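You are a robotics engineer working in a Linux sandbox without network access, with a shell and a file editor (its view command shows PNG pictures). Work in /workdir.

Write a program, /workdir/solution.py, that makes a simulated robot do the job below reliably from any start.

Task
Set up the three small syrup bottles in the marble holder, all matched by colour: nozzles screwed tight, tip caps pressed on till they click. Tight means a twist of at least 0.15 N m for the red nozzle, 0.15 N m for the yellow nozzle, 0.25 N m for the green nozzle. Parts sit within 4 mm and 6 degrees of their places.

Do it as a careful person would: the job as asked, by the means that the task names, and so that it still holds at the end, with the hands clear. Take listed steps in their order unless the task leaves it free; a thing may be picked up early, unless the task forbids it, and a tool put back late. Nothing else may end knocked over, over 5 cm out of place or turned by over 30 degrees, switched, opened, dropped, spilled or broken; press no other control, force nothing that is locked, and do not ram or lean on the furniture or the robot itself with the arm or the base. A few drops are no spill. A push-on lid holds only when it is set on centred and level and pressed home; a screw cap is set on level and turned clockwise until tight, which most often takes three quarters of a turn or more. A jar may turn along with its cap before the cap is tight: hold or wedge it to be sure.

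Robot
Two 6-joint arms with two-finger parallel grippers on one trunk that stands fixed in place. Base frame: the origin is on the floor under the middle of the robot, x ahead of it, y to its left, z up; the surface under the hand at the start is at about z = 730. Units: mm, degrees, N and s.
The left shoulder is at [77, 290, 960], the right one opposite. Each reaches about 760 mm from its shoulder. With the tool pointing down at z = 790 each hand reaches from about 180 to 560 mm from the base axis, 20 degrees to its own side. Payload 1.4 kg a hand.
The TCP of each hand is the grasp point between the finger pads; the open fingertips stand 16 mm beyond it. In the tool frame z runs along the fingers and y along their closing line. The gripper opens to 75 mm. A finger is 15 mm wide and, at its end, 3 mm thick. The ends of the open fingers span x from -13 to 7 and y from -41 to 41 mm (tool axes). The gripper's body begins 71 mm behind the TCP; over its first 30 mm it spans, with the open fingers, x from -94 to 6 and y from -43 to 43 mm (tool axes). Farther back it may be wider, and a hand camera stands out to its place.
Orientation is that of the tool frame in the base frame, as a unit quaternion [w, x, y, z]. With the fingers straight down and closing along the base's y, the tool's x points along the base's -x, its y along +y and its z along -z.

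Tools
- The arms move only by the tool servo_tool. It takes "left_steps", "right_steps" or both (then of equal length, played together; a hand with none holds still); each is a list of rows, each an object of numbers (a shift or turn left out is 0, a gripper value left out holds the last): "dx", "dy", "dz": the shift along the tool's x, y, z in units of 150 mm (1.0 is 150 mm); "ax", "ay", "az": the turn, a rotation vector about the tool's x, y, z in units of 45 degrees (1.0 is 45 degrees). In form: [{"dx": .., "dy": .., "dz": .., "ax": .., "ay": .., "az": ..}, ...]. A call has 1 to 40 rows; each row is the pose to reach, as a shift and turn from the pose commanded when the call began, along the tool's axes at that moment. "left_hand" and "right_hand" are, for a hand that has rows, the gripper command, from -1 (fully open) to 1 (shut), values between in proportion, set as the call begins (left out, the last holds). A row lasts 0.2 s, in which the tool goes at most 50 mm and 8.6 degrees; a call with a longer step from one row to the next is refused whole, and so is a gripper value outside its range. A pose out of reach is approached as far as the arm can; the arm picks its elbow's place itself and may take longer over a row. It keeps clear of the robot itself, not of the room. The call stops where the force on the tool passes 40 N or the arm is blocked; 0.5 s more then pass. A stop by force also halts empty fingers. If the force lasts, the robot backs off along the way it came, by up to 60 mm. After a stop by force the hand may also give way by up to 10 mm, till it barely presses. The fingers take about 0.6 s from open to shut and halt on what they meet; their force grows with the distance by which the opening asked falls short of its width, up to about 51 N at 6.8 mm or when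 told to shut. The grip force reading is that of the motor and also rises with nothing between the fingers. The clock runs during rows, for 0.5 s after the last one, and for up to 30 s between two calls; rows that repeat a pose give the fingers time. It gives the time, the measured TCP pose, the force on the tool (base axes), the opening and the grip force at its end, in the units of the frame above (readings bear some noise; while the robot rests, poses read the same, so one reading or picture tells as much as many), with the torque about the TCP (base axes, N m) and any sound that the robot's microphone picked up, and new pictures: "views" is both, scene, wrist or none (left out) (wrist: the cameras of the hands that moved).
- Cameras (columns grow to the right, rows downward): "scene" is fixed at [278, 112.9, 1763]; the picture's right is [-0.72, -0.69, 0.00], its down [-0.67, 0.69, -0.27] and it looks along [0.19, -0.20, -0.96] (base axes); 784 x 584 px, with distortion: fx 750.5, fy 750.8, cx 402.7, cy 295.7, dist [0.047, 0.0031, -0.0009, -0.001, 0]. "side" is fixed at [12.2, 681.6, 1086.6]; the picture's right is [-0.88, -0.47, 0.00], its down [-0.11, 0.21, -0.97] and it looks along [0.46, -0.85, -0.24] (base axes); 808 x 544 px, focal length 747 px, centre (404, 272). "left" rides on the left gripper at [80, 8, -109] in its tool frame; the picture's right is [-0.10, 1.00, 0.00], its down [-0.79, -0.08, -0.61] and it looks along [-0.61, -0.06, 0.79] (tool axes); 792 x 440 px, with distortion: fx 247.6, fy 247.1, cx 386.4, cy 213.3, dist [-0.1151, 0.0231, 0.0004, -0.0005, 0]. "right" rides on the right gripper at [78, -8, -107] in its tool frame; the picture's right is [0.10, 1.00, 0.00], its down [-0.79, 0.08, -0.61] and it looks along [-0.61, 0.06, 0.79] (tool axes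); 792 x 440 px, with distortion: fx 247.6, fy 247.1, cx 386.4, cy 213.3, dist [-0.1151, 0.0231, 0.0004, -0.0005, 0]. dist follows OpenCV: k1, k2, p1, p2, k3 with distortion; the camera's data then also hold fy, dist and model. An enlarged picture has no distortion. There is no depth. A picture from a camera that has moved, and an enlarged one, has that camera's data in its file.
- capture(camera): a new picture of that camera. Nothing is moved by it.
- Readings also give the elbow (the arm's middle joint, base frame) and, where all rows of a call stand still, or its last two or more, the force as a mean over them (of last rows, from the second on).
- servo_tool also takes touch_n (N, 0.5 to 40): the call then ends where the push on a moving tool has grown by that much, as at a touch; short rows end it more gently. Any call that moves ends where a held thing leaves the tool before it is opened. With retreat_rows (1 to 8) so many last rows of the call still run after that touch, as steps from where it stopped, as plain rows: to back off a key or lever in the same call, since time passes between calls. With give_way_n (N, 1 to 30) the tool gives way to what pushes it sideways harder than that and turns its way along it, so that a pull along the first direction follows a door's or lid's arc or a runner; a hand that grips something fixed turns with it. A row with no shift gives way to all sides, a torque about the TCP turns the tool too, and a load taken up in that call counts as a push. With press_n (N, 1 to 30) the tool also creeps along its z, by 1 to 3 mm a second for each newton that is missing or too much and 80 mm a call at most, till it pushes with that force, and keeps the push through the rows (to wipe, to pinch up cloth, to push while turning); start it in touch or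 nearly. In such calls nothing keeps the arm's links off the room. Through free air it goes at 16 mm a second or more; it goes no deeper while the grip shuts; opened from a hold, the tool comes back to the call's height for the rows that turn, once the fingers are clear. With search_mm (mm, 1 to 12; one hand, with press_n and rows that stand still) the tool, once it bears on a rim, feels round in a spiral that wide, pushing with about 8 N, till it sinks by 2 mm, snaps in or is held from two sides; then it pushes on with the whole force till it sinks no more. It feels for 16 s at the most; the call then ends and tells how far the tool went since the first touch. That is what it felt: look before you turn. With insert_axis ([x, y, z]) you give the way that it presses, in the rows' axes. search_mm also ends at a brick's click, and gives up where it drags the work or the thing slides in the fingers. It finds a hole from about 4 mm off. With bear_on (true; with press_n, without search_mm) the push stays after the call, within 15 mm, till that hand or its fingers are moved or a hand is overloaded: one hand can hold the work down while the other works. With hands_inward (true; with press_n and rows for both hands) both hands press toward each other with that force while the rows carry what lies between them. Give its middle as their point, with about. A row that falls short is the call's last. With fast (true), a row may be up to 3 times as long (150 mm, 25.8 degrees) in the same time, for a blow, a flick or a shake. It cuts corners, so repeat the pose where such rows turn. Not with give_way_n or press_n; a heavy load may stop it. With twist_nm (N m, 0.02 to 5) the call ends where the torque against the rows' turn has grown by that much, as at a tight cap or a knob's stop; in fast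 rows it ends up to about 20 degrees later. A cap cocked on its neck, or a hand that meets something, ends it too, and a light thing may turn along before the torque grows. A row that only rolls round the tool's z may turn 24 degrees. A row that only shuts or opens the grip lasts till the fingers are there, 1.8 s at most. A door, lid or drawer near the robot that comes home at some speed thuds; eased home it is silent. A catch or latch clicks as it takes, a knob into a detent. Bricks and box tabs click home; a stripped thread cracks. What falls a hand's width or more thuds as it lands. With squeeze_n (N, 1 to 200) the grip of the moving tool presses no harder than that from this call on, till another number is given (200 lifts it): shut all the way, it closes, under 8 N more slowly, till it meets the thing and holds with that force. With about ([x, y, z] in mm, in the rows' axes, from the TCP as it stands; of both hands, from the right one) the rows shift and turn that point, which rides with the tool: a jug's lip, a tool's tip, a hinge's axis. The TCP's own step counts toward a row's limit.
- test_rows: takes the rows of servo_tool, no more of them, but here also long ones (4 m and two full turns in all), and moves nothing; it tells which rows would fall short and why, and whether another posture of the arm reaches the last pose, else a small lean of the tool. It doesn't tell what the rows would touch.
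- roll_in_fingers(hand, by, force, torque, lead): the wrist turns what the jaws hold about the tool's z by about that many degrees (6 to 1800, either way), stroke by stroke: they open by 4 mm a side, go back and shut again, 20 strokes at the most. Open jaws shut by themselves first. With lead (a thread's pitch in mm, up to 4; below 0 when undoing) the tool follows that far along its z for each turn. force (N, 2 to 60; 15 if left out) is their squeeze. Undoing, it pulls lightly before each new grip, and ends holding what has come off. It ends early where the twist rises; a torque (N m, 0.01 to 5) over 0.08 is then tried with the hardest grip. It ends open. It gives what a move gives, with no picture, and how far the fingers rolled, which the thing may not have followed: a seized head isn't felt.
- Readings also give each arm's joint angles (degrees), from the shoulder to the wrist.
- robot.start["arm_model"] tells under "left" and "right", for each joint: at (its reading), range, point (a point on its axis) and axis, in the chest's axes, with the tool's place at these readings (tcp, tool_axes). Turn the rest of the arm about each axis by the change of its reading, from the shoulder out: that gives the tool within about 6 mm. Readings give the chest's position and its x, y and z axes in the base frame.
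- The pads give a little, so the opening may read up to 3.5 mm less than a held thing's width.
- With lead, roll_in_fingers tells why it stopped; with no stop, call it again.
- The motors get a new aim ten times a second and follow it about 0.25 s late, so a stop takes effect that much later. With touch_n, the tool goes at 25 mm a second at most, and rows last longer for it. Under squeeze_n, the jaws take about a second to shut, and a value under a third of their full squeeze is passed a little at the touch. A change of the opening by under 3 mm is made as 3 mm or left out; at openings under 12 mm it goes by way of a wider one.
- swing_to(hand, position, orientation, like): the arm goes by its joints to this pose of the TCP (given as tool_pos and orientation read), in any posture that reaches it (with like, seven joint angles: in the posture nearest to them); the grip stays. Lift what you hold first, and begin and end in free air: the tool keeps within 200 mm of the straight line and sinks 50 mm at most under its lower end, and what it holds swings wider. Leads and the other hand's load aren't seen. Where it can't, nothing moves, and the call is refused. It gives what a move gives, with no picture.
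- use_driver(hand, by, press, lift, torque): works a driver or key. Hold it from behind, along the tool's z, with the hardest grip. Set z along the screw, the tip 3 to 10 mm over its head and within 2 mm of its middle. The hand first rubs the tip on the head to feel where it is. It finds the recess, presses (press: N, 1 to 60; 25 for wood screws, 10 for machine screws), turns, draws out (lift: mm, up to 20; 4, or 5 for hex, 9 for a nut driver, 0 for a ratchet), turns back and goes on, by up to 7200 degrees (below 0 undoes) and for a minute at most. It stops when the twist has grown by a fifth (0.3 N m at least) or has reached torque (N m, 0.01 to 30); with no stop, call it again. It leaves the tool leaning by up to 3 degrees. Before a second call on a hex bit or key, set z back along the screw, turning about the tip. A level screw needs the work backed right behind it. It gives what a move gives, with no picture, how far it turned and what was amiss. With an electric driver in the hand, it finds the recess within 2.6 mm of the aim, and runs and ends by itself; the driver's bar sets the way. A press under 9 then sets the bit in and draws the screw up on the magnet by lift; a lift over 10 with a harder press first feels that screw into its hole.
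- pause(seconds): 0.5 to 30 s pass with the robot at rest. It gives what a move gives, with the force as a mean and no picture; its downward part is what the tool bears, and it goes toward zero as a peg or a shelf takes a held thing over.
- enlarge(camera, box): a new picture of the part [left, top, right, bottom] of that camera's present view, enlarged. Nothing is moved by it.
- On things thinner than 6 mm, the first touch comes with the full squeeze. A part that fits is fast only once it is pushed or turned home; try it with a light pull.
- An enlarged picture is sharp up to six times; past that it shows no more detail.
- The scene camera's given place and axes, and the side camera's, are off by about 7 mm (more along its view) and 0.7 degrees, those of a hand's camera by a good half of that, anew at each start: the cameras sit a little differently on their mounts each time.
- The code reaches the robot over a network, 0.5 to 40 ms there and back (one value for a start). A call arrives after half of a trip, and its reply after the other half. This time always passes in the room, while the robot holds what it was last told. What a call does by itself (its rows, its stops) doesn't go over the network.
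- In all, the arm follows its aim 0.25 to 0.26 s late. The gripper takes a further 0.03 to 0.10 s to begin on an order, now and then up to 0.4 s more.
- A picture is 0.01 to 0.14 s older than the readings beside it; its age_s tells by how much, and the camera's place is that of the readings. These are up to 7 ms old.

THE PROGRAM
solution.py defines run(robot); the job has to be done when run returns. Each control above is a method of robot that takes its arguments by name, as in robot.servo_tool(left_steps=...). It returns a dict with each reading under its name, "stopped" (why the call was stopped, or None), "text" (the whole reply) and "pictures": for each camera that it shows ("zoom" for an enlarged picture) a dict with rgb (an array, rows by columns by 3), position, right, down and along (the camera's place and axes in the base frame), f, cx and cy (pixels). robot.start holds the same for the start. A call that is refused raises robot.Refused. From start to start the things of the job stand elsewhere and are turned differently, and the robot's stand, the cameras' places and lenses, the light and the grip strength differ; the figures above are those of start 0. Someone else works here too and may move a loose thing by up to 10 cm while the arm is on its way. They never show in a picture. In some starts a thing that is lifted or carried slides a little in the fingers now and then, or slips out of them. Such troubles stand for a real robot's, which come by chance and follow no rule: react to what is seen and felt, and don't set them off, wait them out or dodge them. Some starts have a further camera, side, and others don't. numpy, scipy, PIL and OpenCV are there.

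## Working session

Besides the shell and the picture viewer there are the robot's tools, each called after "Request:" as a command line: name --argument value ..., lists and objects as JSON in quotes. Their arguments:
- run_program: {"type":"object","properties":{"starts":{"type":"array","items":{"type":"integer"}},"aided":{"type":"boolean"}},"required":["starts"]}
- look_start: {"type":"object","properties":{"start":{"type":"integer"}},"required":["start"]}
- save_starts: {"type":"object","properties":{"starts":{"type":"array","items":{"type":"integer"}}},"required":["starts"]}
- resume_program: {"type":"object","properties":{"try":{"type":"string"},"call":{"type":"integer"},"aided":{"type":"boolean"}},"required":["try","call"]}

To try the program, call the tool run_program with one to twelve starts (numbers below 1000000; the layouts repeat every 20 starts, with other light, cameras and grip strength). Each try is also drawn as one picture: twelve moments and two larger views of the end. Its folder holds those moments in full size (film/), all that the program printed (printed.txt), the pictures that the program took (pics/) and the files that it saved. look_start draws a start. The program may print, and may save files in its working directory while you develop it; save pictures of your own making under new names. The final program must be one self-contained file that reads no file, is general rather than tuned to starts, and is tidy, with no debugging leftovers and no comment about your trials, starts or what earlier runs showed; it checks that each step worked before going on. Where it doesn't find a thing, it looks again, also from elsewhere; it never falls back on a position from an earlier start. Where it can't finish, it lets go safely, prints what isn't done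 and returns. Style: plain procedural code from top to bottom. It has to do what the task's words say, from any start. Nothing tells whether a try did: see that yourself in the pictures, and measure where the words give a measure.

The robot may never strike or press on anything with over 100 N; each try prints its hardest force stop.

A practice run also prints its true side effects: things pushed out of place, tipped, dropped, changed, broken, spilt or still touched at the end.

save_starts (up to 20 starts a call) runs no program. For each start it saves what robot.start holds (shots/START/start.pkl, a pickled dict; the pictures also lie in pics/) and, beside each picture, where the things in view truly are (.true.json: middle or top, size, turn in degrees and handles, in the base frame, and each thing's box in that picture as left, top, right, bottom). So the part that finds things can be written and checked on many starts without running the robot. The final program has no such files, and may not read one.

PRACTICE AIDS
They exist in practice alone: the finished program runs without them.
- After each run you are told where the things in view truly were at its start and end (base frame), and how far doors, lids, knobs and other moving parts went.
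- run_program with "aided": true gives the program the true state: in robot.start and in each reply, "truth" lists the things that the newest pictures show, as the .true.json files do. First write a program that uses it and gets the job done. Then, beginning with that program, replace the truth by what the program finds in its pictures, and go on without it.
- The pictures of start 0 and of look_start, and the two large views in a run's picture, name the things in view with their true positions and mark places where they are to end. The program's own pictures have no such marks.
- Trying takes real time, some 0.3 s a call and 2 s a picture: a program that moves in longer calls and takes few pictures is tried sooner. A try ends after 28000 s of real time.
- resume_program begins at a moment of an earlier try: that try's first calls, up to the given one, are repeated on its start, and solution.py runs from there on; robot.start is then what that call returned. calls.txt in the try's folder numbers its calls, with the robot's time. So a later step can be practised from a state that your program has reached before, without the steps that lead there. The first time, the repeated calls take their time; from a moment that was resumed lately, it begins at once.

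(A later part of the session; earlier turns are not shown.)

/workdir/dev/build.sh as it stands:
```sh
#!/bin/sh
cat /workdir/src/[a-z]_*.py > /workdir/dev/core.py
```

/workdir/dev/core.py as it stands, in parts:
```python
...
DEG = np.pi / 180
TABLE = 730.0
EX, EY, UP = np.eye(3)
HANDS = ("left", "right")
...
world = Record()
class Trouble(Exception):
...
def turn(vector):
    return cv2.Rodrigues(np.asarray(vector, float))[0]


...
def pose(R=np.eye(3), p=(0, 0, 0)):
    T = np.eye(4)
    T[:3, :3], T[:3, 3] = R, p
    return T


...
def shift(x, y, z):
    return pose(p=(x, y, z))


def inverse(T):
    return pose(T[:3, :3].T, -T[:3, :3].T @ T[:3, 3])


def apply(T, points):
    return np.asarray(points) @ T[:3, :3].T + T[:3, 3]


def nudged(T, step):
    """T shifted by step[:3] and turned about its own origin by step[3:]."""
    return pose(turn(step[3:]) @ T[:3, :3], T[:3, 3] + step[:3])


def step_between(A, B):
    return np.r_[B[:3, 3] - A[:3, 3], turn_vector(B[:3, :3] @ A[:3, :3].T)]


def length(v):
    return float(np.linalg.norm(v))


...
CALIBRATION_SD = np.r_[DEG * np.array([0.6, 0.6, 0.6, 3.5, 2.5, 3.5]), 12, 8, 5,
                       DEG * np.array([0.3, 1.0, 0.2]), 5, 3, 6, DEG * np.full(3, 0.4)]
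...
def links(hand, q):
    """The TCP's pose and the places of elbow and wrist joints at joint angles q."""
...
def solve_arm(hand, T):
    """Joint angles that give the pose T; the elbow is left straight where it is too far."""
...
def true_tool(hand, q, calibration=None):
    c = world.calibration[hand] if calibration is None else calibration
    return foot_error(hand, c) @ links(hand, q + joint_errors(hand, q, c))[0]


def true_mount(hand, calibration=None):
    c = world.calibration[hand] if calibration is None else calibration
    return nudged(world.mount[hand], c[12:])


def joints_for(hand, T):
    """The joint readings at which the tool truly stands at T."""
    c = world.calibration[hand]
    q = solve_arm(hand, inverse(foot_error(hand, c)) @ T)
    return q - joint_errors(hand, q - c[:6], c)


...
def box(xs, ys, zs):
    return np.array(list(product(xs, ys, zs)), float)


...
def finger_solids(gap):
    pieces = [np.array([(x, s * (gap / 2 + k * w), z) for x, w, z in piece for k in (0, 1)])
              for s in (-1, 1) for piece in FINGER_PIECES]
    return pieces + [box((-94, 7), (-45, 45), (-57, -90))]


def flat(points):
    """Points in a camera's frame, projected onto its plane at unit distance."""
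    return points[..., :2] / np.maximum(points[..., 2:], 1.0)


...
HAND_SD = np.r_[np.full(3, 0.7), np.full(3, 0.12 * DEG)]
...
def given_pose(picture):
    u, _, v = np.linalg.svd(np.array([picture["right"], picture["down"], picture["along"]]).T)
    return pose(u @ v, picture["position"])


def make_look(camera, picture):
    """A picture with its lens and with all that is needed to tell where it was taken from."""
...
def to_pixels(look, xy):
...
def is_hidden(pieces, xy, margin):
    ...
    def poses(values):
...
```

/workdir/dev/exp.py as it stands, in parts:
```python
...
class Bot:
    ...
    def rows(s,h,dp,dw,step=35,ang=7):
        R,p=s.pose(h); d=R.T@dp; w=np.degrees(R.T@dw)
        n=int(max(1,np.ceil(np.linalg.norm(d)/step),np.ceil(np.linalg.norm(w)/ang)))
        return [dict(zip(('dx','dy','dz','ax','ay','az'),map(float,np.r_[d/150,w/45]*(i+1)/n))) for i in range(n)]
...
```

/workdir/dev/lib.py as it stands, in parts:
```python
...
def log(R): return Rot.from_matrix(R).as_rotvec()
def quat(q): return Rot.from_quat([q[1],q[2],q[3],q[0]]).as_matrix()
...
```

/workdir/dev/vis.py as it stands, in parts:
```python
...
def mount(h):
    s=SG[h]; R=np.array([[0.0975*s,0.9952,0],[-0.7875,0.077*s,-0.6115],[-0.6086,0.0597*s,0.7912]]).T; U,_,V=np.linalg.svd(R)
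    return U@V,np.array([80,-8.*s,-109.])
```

View /workdir/start0/pics/000_scene.png

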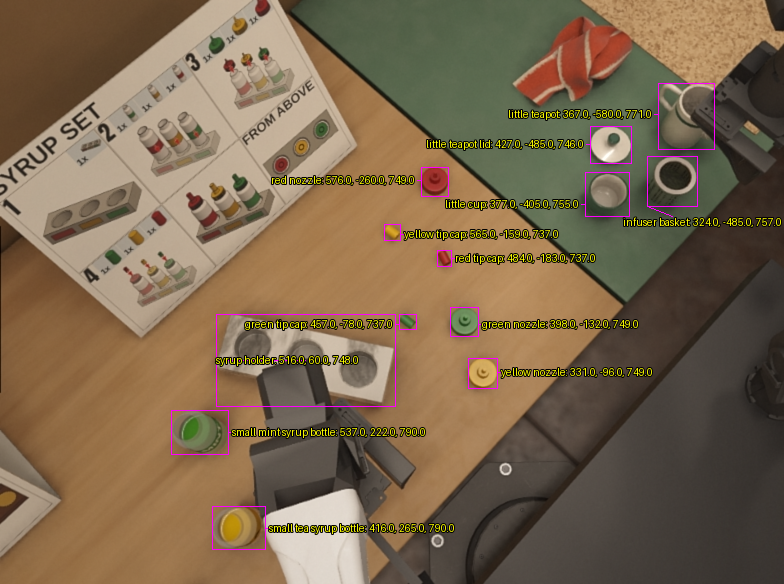

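View /workdir/start0/pics/000_side.png

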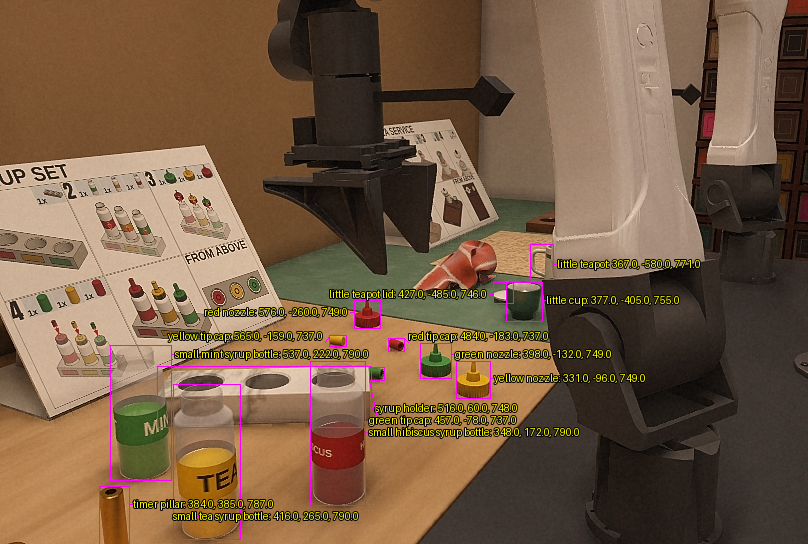

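```bash
cd /workdir/dev; cat > t11.py <<'E'
import os; os.environ['OPENBLAS_NUM_THREADS']='1'
import lib, vis, pickle, time, sys, json, glob
from core import *
for k in range(20):
    st=pickle.load(open(f'../shots/{k}/start.pkl','rb'))
    print(k,np.round(st['left_tool_pos']),np.round(st['right_tool_pos']),'side' in st['pictures'],np.round(st['pictures']['scene']['position']))
print(st['left_orientation'],st['left_tool_pos'],st['left_joint angles'],st['pictures']['left']['position'],st['pictures']['left']['right'])
L=pickle.load(open('../runs/005_start0/log.pkl','rb'))
ims=[cv2.resize(e['pic']['rgb'],(600,int(600*e['pic']['rgb'].shape[0]/e['pic']['rgb'].shape[1]))) for e in L[5:9]]
print([e['pic']['rgb'].shape for e in L[5:9]],[e['pic']['f'] for e in L[5:9]])
cv2.imwrite('v.png',np.vstack([np.hstack(ims[:2]),np.hstack(ims[2:])])[...,::-1])
E
timeout 60 python t11.py; ls ../shots/0 ../shots/0/pics; python -c "
import json;d=json.load(open('/workdir/shots/0/pics/000_scene.true.json'));print(json.dumps(d)[:900])"
```

```text
0 [306. 132. 957.] [ 256. -472.  956.] True [ 278.  113. 1763.]
1 [271.  40. 957.] [ 337. -205.  956.] True [ 399.  152. 1706.]
2 [282. 436. 992.] [ 333. -212.  957.] True [ 244.  313. 1750.]
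3 [ 253.  477. 1011.] [ 346. -510.  952.] True [ 239. -180. 1869.]
4 [340. 200. 957.] [ 314. -113.  983.] True [ 353.   -0. 1731.]
5 [ 257.   87. 1002.] [ 349. -184.  955.] True [ 554.  206. 1755.]
6 [259. 464. 991.] [317. -99. 957.] True [ 217.  391. 1751.]
7 [ 265.  457. 1018.] [ 299. -146. 1005.] True [ 238.  172. 1752.]
8 [287. 424. 957.] [ 330. -218.  957.] True [ 283.  356. 1727.]
9 [313. 106. 957.] [ 344. -194.  957.] True [ 318.   99. 1756.]
10 [314. 115. 993.] [ 257. -470.  959.] True [ 138. -332. 1807.]
11 [355. 167. 957.] [ 294. -159.  992.] True [ 360.   97. 1761.]
12 [300. 256. 958.] [ 290. -416.  953.] True [ 602.  -18. 1832.]
13 [267.  59. 957.] [ 341. -196.  956.] True [ 675.   23. 1786.]
14 [334. 213. 955.] [ 292. -412.  980.] True [ 197.  132. 1793.]
15 [356. 170. 957.] [ 312. -114.  956.] True [  98.  209. 1743.]
16 [355. 170. 956.] [ 277. -442.  956.] True [  52. -132. 1749.]
17 [367. 236. 957.] [ 278. -441.  994.] True [ 272.  253. 1792.]
18 [328. 219. 957.] [ 315. -112.  983.] True [ 282.  161. 1751.]
19 [331. 217. 981.] [ 317. -106.  957.] True [ 768.  -69. 1725.]
[0.0, 0.0, 1.0, 0.002] [331.0, 217.0, 981.3] [14.9, 11.8, 0.0, 91.2, 77.1, 90.2, 14.9] [ 250.7  224.2 1091.1] [0.1  0.99 0.  ]
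[(441, 792, 3), (441, 792, 3), (441, 792, 3), (441, 792, 3)] [639.8, 639.8, 639.8, 639.8]
../shots/0:
pics
start.pkl

../shots/0/pics:
000_left.json
000_left.png
000_left.true.json
000_right.json
000_right.png
000_right.true.json
000_scene.json
000_scene.png
000_scene.true.json
000_side.json
000_side.png
000_side.true.json
{"time_s": 0.0, "things": [{"name": "syrup holder", "centre": [516.0, 60.0, 748.0], "size": [230.0, 76.0, 36.0], "yaw": 32.0, "tilt": 0, "foot_top_z": [730.0, 766.0], "box": [216, 314, 395, 406]}, {"name": "small hibiscus syrup bottle", "centre": [348.0, 172.0, 790.0], "size": [47.0, 47.0, 120.0], "yaw": -35.0, "tilt": 0, "foot_top_z": [730.0, 850.0]}, {"name": "small tea syrup bottle", "centre": [416.0, 265.0, 790.0], "size": [47.0, 47.0, 120.0], "yaw": -103.0, "tilt": 0, "foot_top_z": [730.0, 850.0], "box": [212, 506, 265, 549]}, {"name": "small mint syrup bottle", "centre": [537.0, 222.0, 790.0], "size": [47.0, 47.0, 120.0], "yaw": -72.0, "tilt": 0, "foot_top_z": [730.0, 850.0], "box": [171, 410, 228, 454]}, {"name": "red nozzle", "centre": [576.0, -260.0, 749.0], "size": [39.0, 39.0, 39.0], "yaw": -46.0, "tilt": 0, "foot_top_z": [730.0, 769.0], "box": [421, 167, 448, 196]}, {"name": 
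```

View /workdir/dev/v.png

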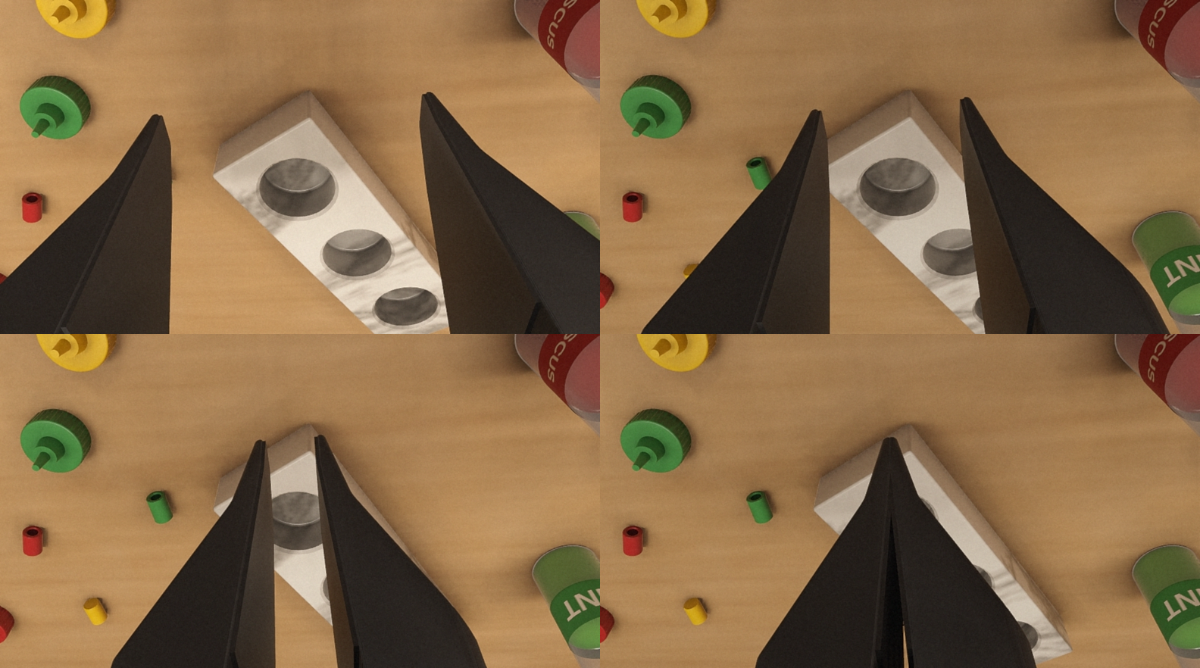

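```bash
cd /workdir/dev; cat > t12.py <<'E'
import os; os.environ['OPENBLAS_NUM_THREADS']='1'
import lib, vis, pickle, time, sys, json, glob
from core import *
st=pickle.load(open('../shots/0/start.pkl','rb'))
world.calibration={'left':np.zeros(18),'right':np.zeros(18)}
world.mount={h:inverse(pose(lib.quat(st[h+'_orientation']),st[h+'_tool_pos']))@given_pose(st['pictures'][h]) for h in HANDS}
h='right'
rng=np.random.default_rng(0)
grid=box(np.arange(220,741,40),np.arange(-420,300,40),[TABLE+10])
imp=np.where((grid[:,1]<150),1,.4)
marks=np.array([[350,-100,740],[560,-250,740],[400,-180,740],[470,0,764],[640,100,764],[350,180,780],[420,270,780],[540,220,780.]])
fs=[apply(inverse(world.mount[h]),s) for s in finger_solids(0)]
def vis_(E,P):
    s=apply(inverse(E),P); xy=flat(s)
    return (s[:,2]>50)&(abs(xy[:,0])<1.55)&(abs(xy[:,1])<0.85)&~is_hidden(fs,xy,0.04), s
def jac(q,fn):
    T=fn(q,np.zeros(18)); return np.array([step_between(T,fn(q,d*1e-3))/1e-3 for d in np.diag(CALIBRATION_SD)]).T
eye=lambda q,c:true_tool(h,q,c)@true_mount(h,c)
C=[]
for _ in range(60000):
    q=DEG*np.array([rng.uniform(-15,55),rng.uniform(-10,50),rng.uniform(60,135),rng.uniform(-20,78),rng.uniform(55,125),rng.uniform(-100,100)])
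    T=links(h,q)[0]; p=T[:3,3]
    low=min(apply(T,[[0,0,16],[105,0,-110],[-94,60,-60],[-94,-60,-60],[0,40,16],[0,-40,16]])[:,2])
    if not(890<low<950 and p[0]<450 and p[0]>230 and p[1]<0): continue
    E=T@world.mount[h]
    if E[2,2]>-.4: continue
    v,s=vis_(E,grid); m,sm=vis_(E,marks)
    if m.sum()<4: continue
    J=jac(q,eye); rows=[]
    for k in np.where(m)[0]:
        A=np.c_[np.eye(2),-flat(sm[k])]/sm[k,2]*247@E[:3,:3].T
        d=marks[k]-E[:3,3]; B=np.c_[-np.eye(3),np.array([[0,-d[2],d[1]],[d[2],0,-d[0]],[-d[1],d[0],0]])]
        M=np.zeros((2,2*len(marks))); M[:,2*k:2*k+2]=A[:,:2]
        rows.append(np.c_[A@B@J,M,A@B*HAND_SD]/0.3)
    R=np.vstack(rows); I=R.T@R; n=len(I)-6; I[n:,n:]+=np.eye(6); I=I[:n,:n]-I[:n,n:]@np.linalg.solve(I[n:,n:],I[n:,:n])
    C.append((q,v/np.maximum(np.linalg.norm(s,axis=1)/400,1)**2,I))
    if len(C)>=700: break
print(len(C))
def down(p,az,tilt,roll): return pose(turn(UP*az)@turn(EY*(np.pi-tilt))@turn(UP*roll),p)
W=[solve_arm(h,down(*w)) for w in [((400,-100,750),.5,0,0),((380,0,850),.7,0,1.2),((380,0,850),.7,0,-1.2),((650,-100,750),.3,.8,0),((400,0,880),.7,1.3,0),((600,60,850),.6,.6,0)]]
JW=[jac(q,lambda q,c:true_tool(h,q,c)) for q in W]
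P0=np.diag(np.r_[np.ones(18),np.full(16,1/3.**2)]); P0[12:15,12:15]+=np.diag((CALIBRATION_SD[12:15]/.7)**2)
def cost(S):
    cov=np.linalg.inv(P0+sum(C[i][2] for i in S))[:18,:18]
    sd=np.array([np.sqrt(np.diag(J@cov@J.T)) for J in JW])
    c=sum(C[i][1] for i in S)
    return (sd[:,:3]**2).sum(1).mean()/4+((sd[:,3:]/DEG/.3)**2).sum(1).mean()+12*(imp*np.exp(-1.2*c)).mean(),sd,c
S=list(rng.choice(len(C),5))
for it in range(4):
    for k in range(5):
        S[k]=min(range(len(C)),key=lambda i:cost(S[:k]+[i]+S[k+1:])[0])
    print(cost(S)[0])
c,sd,cv=cost(S); print(sd[:,:3],sd[:,3:]/DEG); print(cv.reshape(14,-1).round(1))
for i in S: T=links(h,C[i][0])[0]; print(np.round(C[i][0]/DEG),T[:3,3].round(),T[:3,2].round(2),(T@world.mount[h])[:3,2].round(2))
E
timeout 300 python t12.py
```

```text
700
4.437854511451526
4.418137035259689
4.418137035259689
4.418137035259689
[[1.58 1.38 0.91]
 [1.38 1.35 1.01]
 [1.45 1.33 1.03]
 [1.68 1.79 1.16]
 [1.6  1.46 1.29]
 [1.66 1.67 1.22]] [[0.12 0.13 0.38]
 [0.13 0.13 0.38]
 [0.13 0.14 0.38]
 [0.24 0.15 0.33]
 [0.25 0.22 0.3 ]
 [0.18 0.16 0.35]]
[[1.4 1.6 1.8 2.9 2.  2.  2.  2.  2.  1.9 2.8 2.7 1.6 1.5 1.4 1.4 1.4 1.2]
 [1.4 1.6 1.8 1.9 3.  3.  5.  5.  3.  2.9 2.8 2.7 1.6 1.5 1.5 1.4 1.4 1.2]
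 [1.4 1.6 1.8 2.8 3.  4.  4.  4.  4.  3.9 3.8 3.7 2.6 1.5 1.5 1.4 1.3 1.2]
 [1.4 1.6 2.5 2.7 3.9 4.  4.  5.  4.  3.9 3.8 3.7 3.6 2.5 2.5 2.4 3.  1.8]
 [1.4 2.3 2.4 3.6 3.8 4.  5.  5.  4.  3.9 4.8 4.7 4.6 4.5 2.5 3.2 2.9 1.7]
 [1.4 2.2 2.3 3.5 3.6 3.8 4.9 5.  5.  4.9 4.8 4.7 3.6 4.4 3.3 3.1 2.8 2.6]
 [1.  2.1 3.2 3.3 3.5 4.6 4.8 4.9 4.9 4.8 4.7 4.6 3.5 4.2 3.9 2.9 2.7 2.4]
 [0.9 2.  3.1 3.2 3.3 3.5 4.6 4.7 3.8 4.7 4.6 3.6 3.4 3.2 3.7 2.7 2.5 2.3]
 [1.9 1.9 2.  2.1 3.2 4.3 4.4 3.7 3.6 4.4 4.3 3.4 3.2 3.  2.7 3.1 2.3 2.1]
 [1.8 1.9 1.9 2.  2.1 4.1 2.5 2.6 3.3 4.  3.9 3.1 2.9 2.7 2.5 2.3 2.1 1.9]
 [1.7 1.8 1.9 1.9 2.8 2.3 2.2 2.4 2.4 3.  2.4 2.8 2.6 2.4 2.3 2.1 1.9 1.8]
 [1.7 1.7 1.8 2.5 2.  2.  2.  1.2 2.1 2.6 2.1 2.  1.9 2.2 2.1 1.9 1.8 1.2]
 [1.5 1.5 1.6 1.8 1.8 1.8 1.7 1.7 1.1 1.  1.8 1.8 1.7 1.6 1.5 1.  1.2 1.2]
 [1.3 1.4 1.1 1.6 1.6 1.6 1.5 1.5 0.9 0.5 1.  1.6 1.5 1.5 1.  0.9 0.9 0.8]]
[ 50.  28.  80.  73. 111.  70.] [317. -22. 930.] [ 0.27 -0.24 -0.93] [ 0.78 -0.31 -0.54]
[52. 18. 91. 61. 94. 44.] [270.  -3. 945.] [ 0.17  0.09 -0.98] [ 0.72  0.21 -0.66]
[  1.  13. 120.  58.  59.  70.] [ 306. -172.  905.] [-0.17  0.52 -0.84] [ 0.08 -0.06 -0.99]
[ -5.  15. 103.  47.  73. -42.] [ 427. -311.  915.] [ 0.28  0.27 -0.92] [ 0.62  0.62 -0.49]
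[ 51.  11. 119.  37. 122. -96.] [ 373. -114.  920.] [ 0.52 -0.19 -0.83] [-0.01  0.13 -0.99]
```

```bash
cd /workdir; cat > src/c_move.py <<'E'
# ---------------------------------------------------------------- talking to the robot

ROW_KEYS = ("dx", "dy", "dz", "ax", "ay", "az")


def order(control, **arguments):
    reply = getattr(world.robot, control)(**arguments)
    world.now.update(reply)
    return reply


def read_pose(hand):
    w, *v = world.now[hand + "_orientation"]
    R = turn(2 * np.arctan2(length(v), w) * np.array(v) / max(length(v), 1e-9))
    return pose(R, world.now[hand + "_tool_pos"])


def joints(hand):
    return solve_arm(hand, read_pose(hand))


def tool(hand):
    """Where a hand's TCP truly is."""
    return true_tool(hand, joints(hand))


def gap_of(hand):
    return world.now[hand + "_finger_gap"]


def line(A, B, stride=35.0, swing=7 * DEG, about=(0, 0, 0)):
    """Poses from A to B between which the tool's point about goes straight."""
    pivot = shift(*about)
    step = step_between(A @ pivot, B @ pivot)
    reach = length(step[:3]) + length(step[3:]) * length(about)
    n = int(np.ceil(max(reach / stride, length(step[3:]) / swing, 1)))
    return [nudged(A @ pivot, step * k / n) @ inverse(pivot) for k in range(1, n + 1)]


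def joint_line(hand, q):
    start = joints(hand)
    n = int(np.ceil(max(abs(q - start).max() / (4 * DEG), abs(q - start).sum() / (8 * DEG), 1)))
    return [true_tool(hand, start + (q - start) * k / n) for k in range(1, n + 1)]


def follow(hand, poses, **options):
    """Takes a hand through true poses, and tells why it was stopped, if it was."""
    for first in range(0, len(poses), 20):
        rows, last = [], read_pose(hand)
        back = inverse(last)
        for T in poses[first:first + 20]:
            aim = links(hand, joints_for(hand, T))[0]
            for between in line(last, aim, 48, 8.4 * DEG):
                step = step_between(np.eye(4), back @ between)
                rows.append(dict(zip(ROW_KEYS, map(float, np.r_[step[:3] / 150, step[3:] / (45 * DEG)]))))
            last = aim
        stopped = order("servo_tool", **{hand + "_steps": rows[:40]}, **options)["stopped"]
        if stopped:
            return stopped
    return None


def settle(hand, T, tolerance=1.0, tries=4):
    """Corrects what the soft joints left over, and gives the distance that remains."""
    for attempt in range(tries + 1):
        error = step_between(tool(hand), T)
        if attempt == tries or length(error[:3]) < tolerance and length(error[3:]) < 0.8 * tolerance * DEG:
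            return length(error[:3])
        follow(hand, line(tool(hand), T))


def set_gap(hand, gap, squeeze=200):
    order("servo_tool", squeeze_n=squeeze, **{hand + "_steps": [{}], hand + "_hand": 1 - 2 * gap / 75})
    return gap_of(hand)


def take_look(camera):
    return make_look(camera, order("capture", camera=camera)["pictures"][camera])


def zoom_on(hand, points):
    """An enlarged look of a hand's camera that takes in these points, or None if it can't."""
    lens = world.lens[hand]
    seen = apply(inverse(tool(hand) @ true_mount(hand)), points)
    seen = seen[(seen[:, 2] > 20) & (np.hypot(*flat(seen).T) < 1.8)]
    if len(seen) == 0:
        return None
    pixels, size = to_pixels(lens, flat(seen)), np.array(lens.rgb.shape[1::-1])
    half = size / 2 * np.clip(((np.ptp(pixels, axis=0) + 16) / size).max(), 1 / 6, 0.8)
    middle = np.clip((pixels.min(0) + pixels.max(0)) / 2, half, size - half)
    corners = [int(v) for v in np.r_[middle - half + 0.5, middle + half]]
    return make_look(hand, order("enlarge", camera=hand, box=corners)["pictures"]["zoom"])


E
cat > dev/x.py <<'E'
import os; os.environ['OPENBLAS_NUM_THREADS']='1'
import sys, signal, pickle, time
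sys.path.insert(0,'/workdir/dev')
import numpy as np
np.set_printoptions(precision=2,suppress=True,linewidth=170)
def guard(sec):
    def boom(*a): raise TimeoutError('wall-clock guard')
    signal.signal(signal.SIGALRM,boom); signal.alarm(sec)
E
sh dev/build.sh
cat > solution.py <<'E'
import sys; sys.path.insert(0,'/workdir/dev')
from x import *
from core import *
import core
PARK=DEG*np.array([-35,5,105,70,90,-35])
SURVEY=DEG*np.array([[-5,15,103,47,73,-42],[51,11,119,37,122,-96],[52,18,91,61,94,44],[50,28,80,73,111,70],[1,13,120,58,59,70]])
def run(robot):
    guard(700)
    world.robot=robot; world.now=dict(robot.start); world.wood={}
    world.calibration={'left':np.zeros(18),'right':np.zeros(18),'scene':np.zeros(6)}
    world.mount={h:inverse(read_pose(h))@given_pose(robot.start['pictures'][h]) for h in HANDS}
    log=[]; ml=core.make_look
    def rec(camera,pic):
        log.append(dict(cam=camera,pic=pic,state={k:v for k,v in world.now.items() if k not in('pictures','text','truth','arm_model')})); return ml(camera,pic)
    core.make_look=rec
    world.lens={h:ml(h,robot.start['pictures'][h]) for h in HANDS}
    for h in HANDS: print(follow(h,joint_line(h,PARK)))
    take_look('scene')
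    for h in HANDS:
        set_gap(h,0)
        for k,q in enumerate(SURVEY):
            print(follow(h,joint_line(h,q)),(joints(h)-q)/DEG); take_look(h)
            if k==2:
                for g in (75,30,0):
                    set_gap(h,g); zoom_on(h,apply(tool(h),box((7,-25),(-50,50),(16,-25))))
        follow(h,joint_line(h,PARK))
    pickle.dump((robot.start,log),open('log.pkl','wb'))
E
```

```text
(no output)
```

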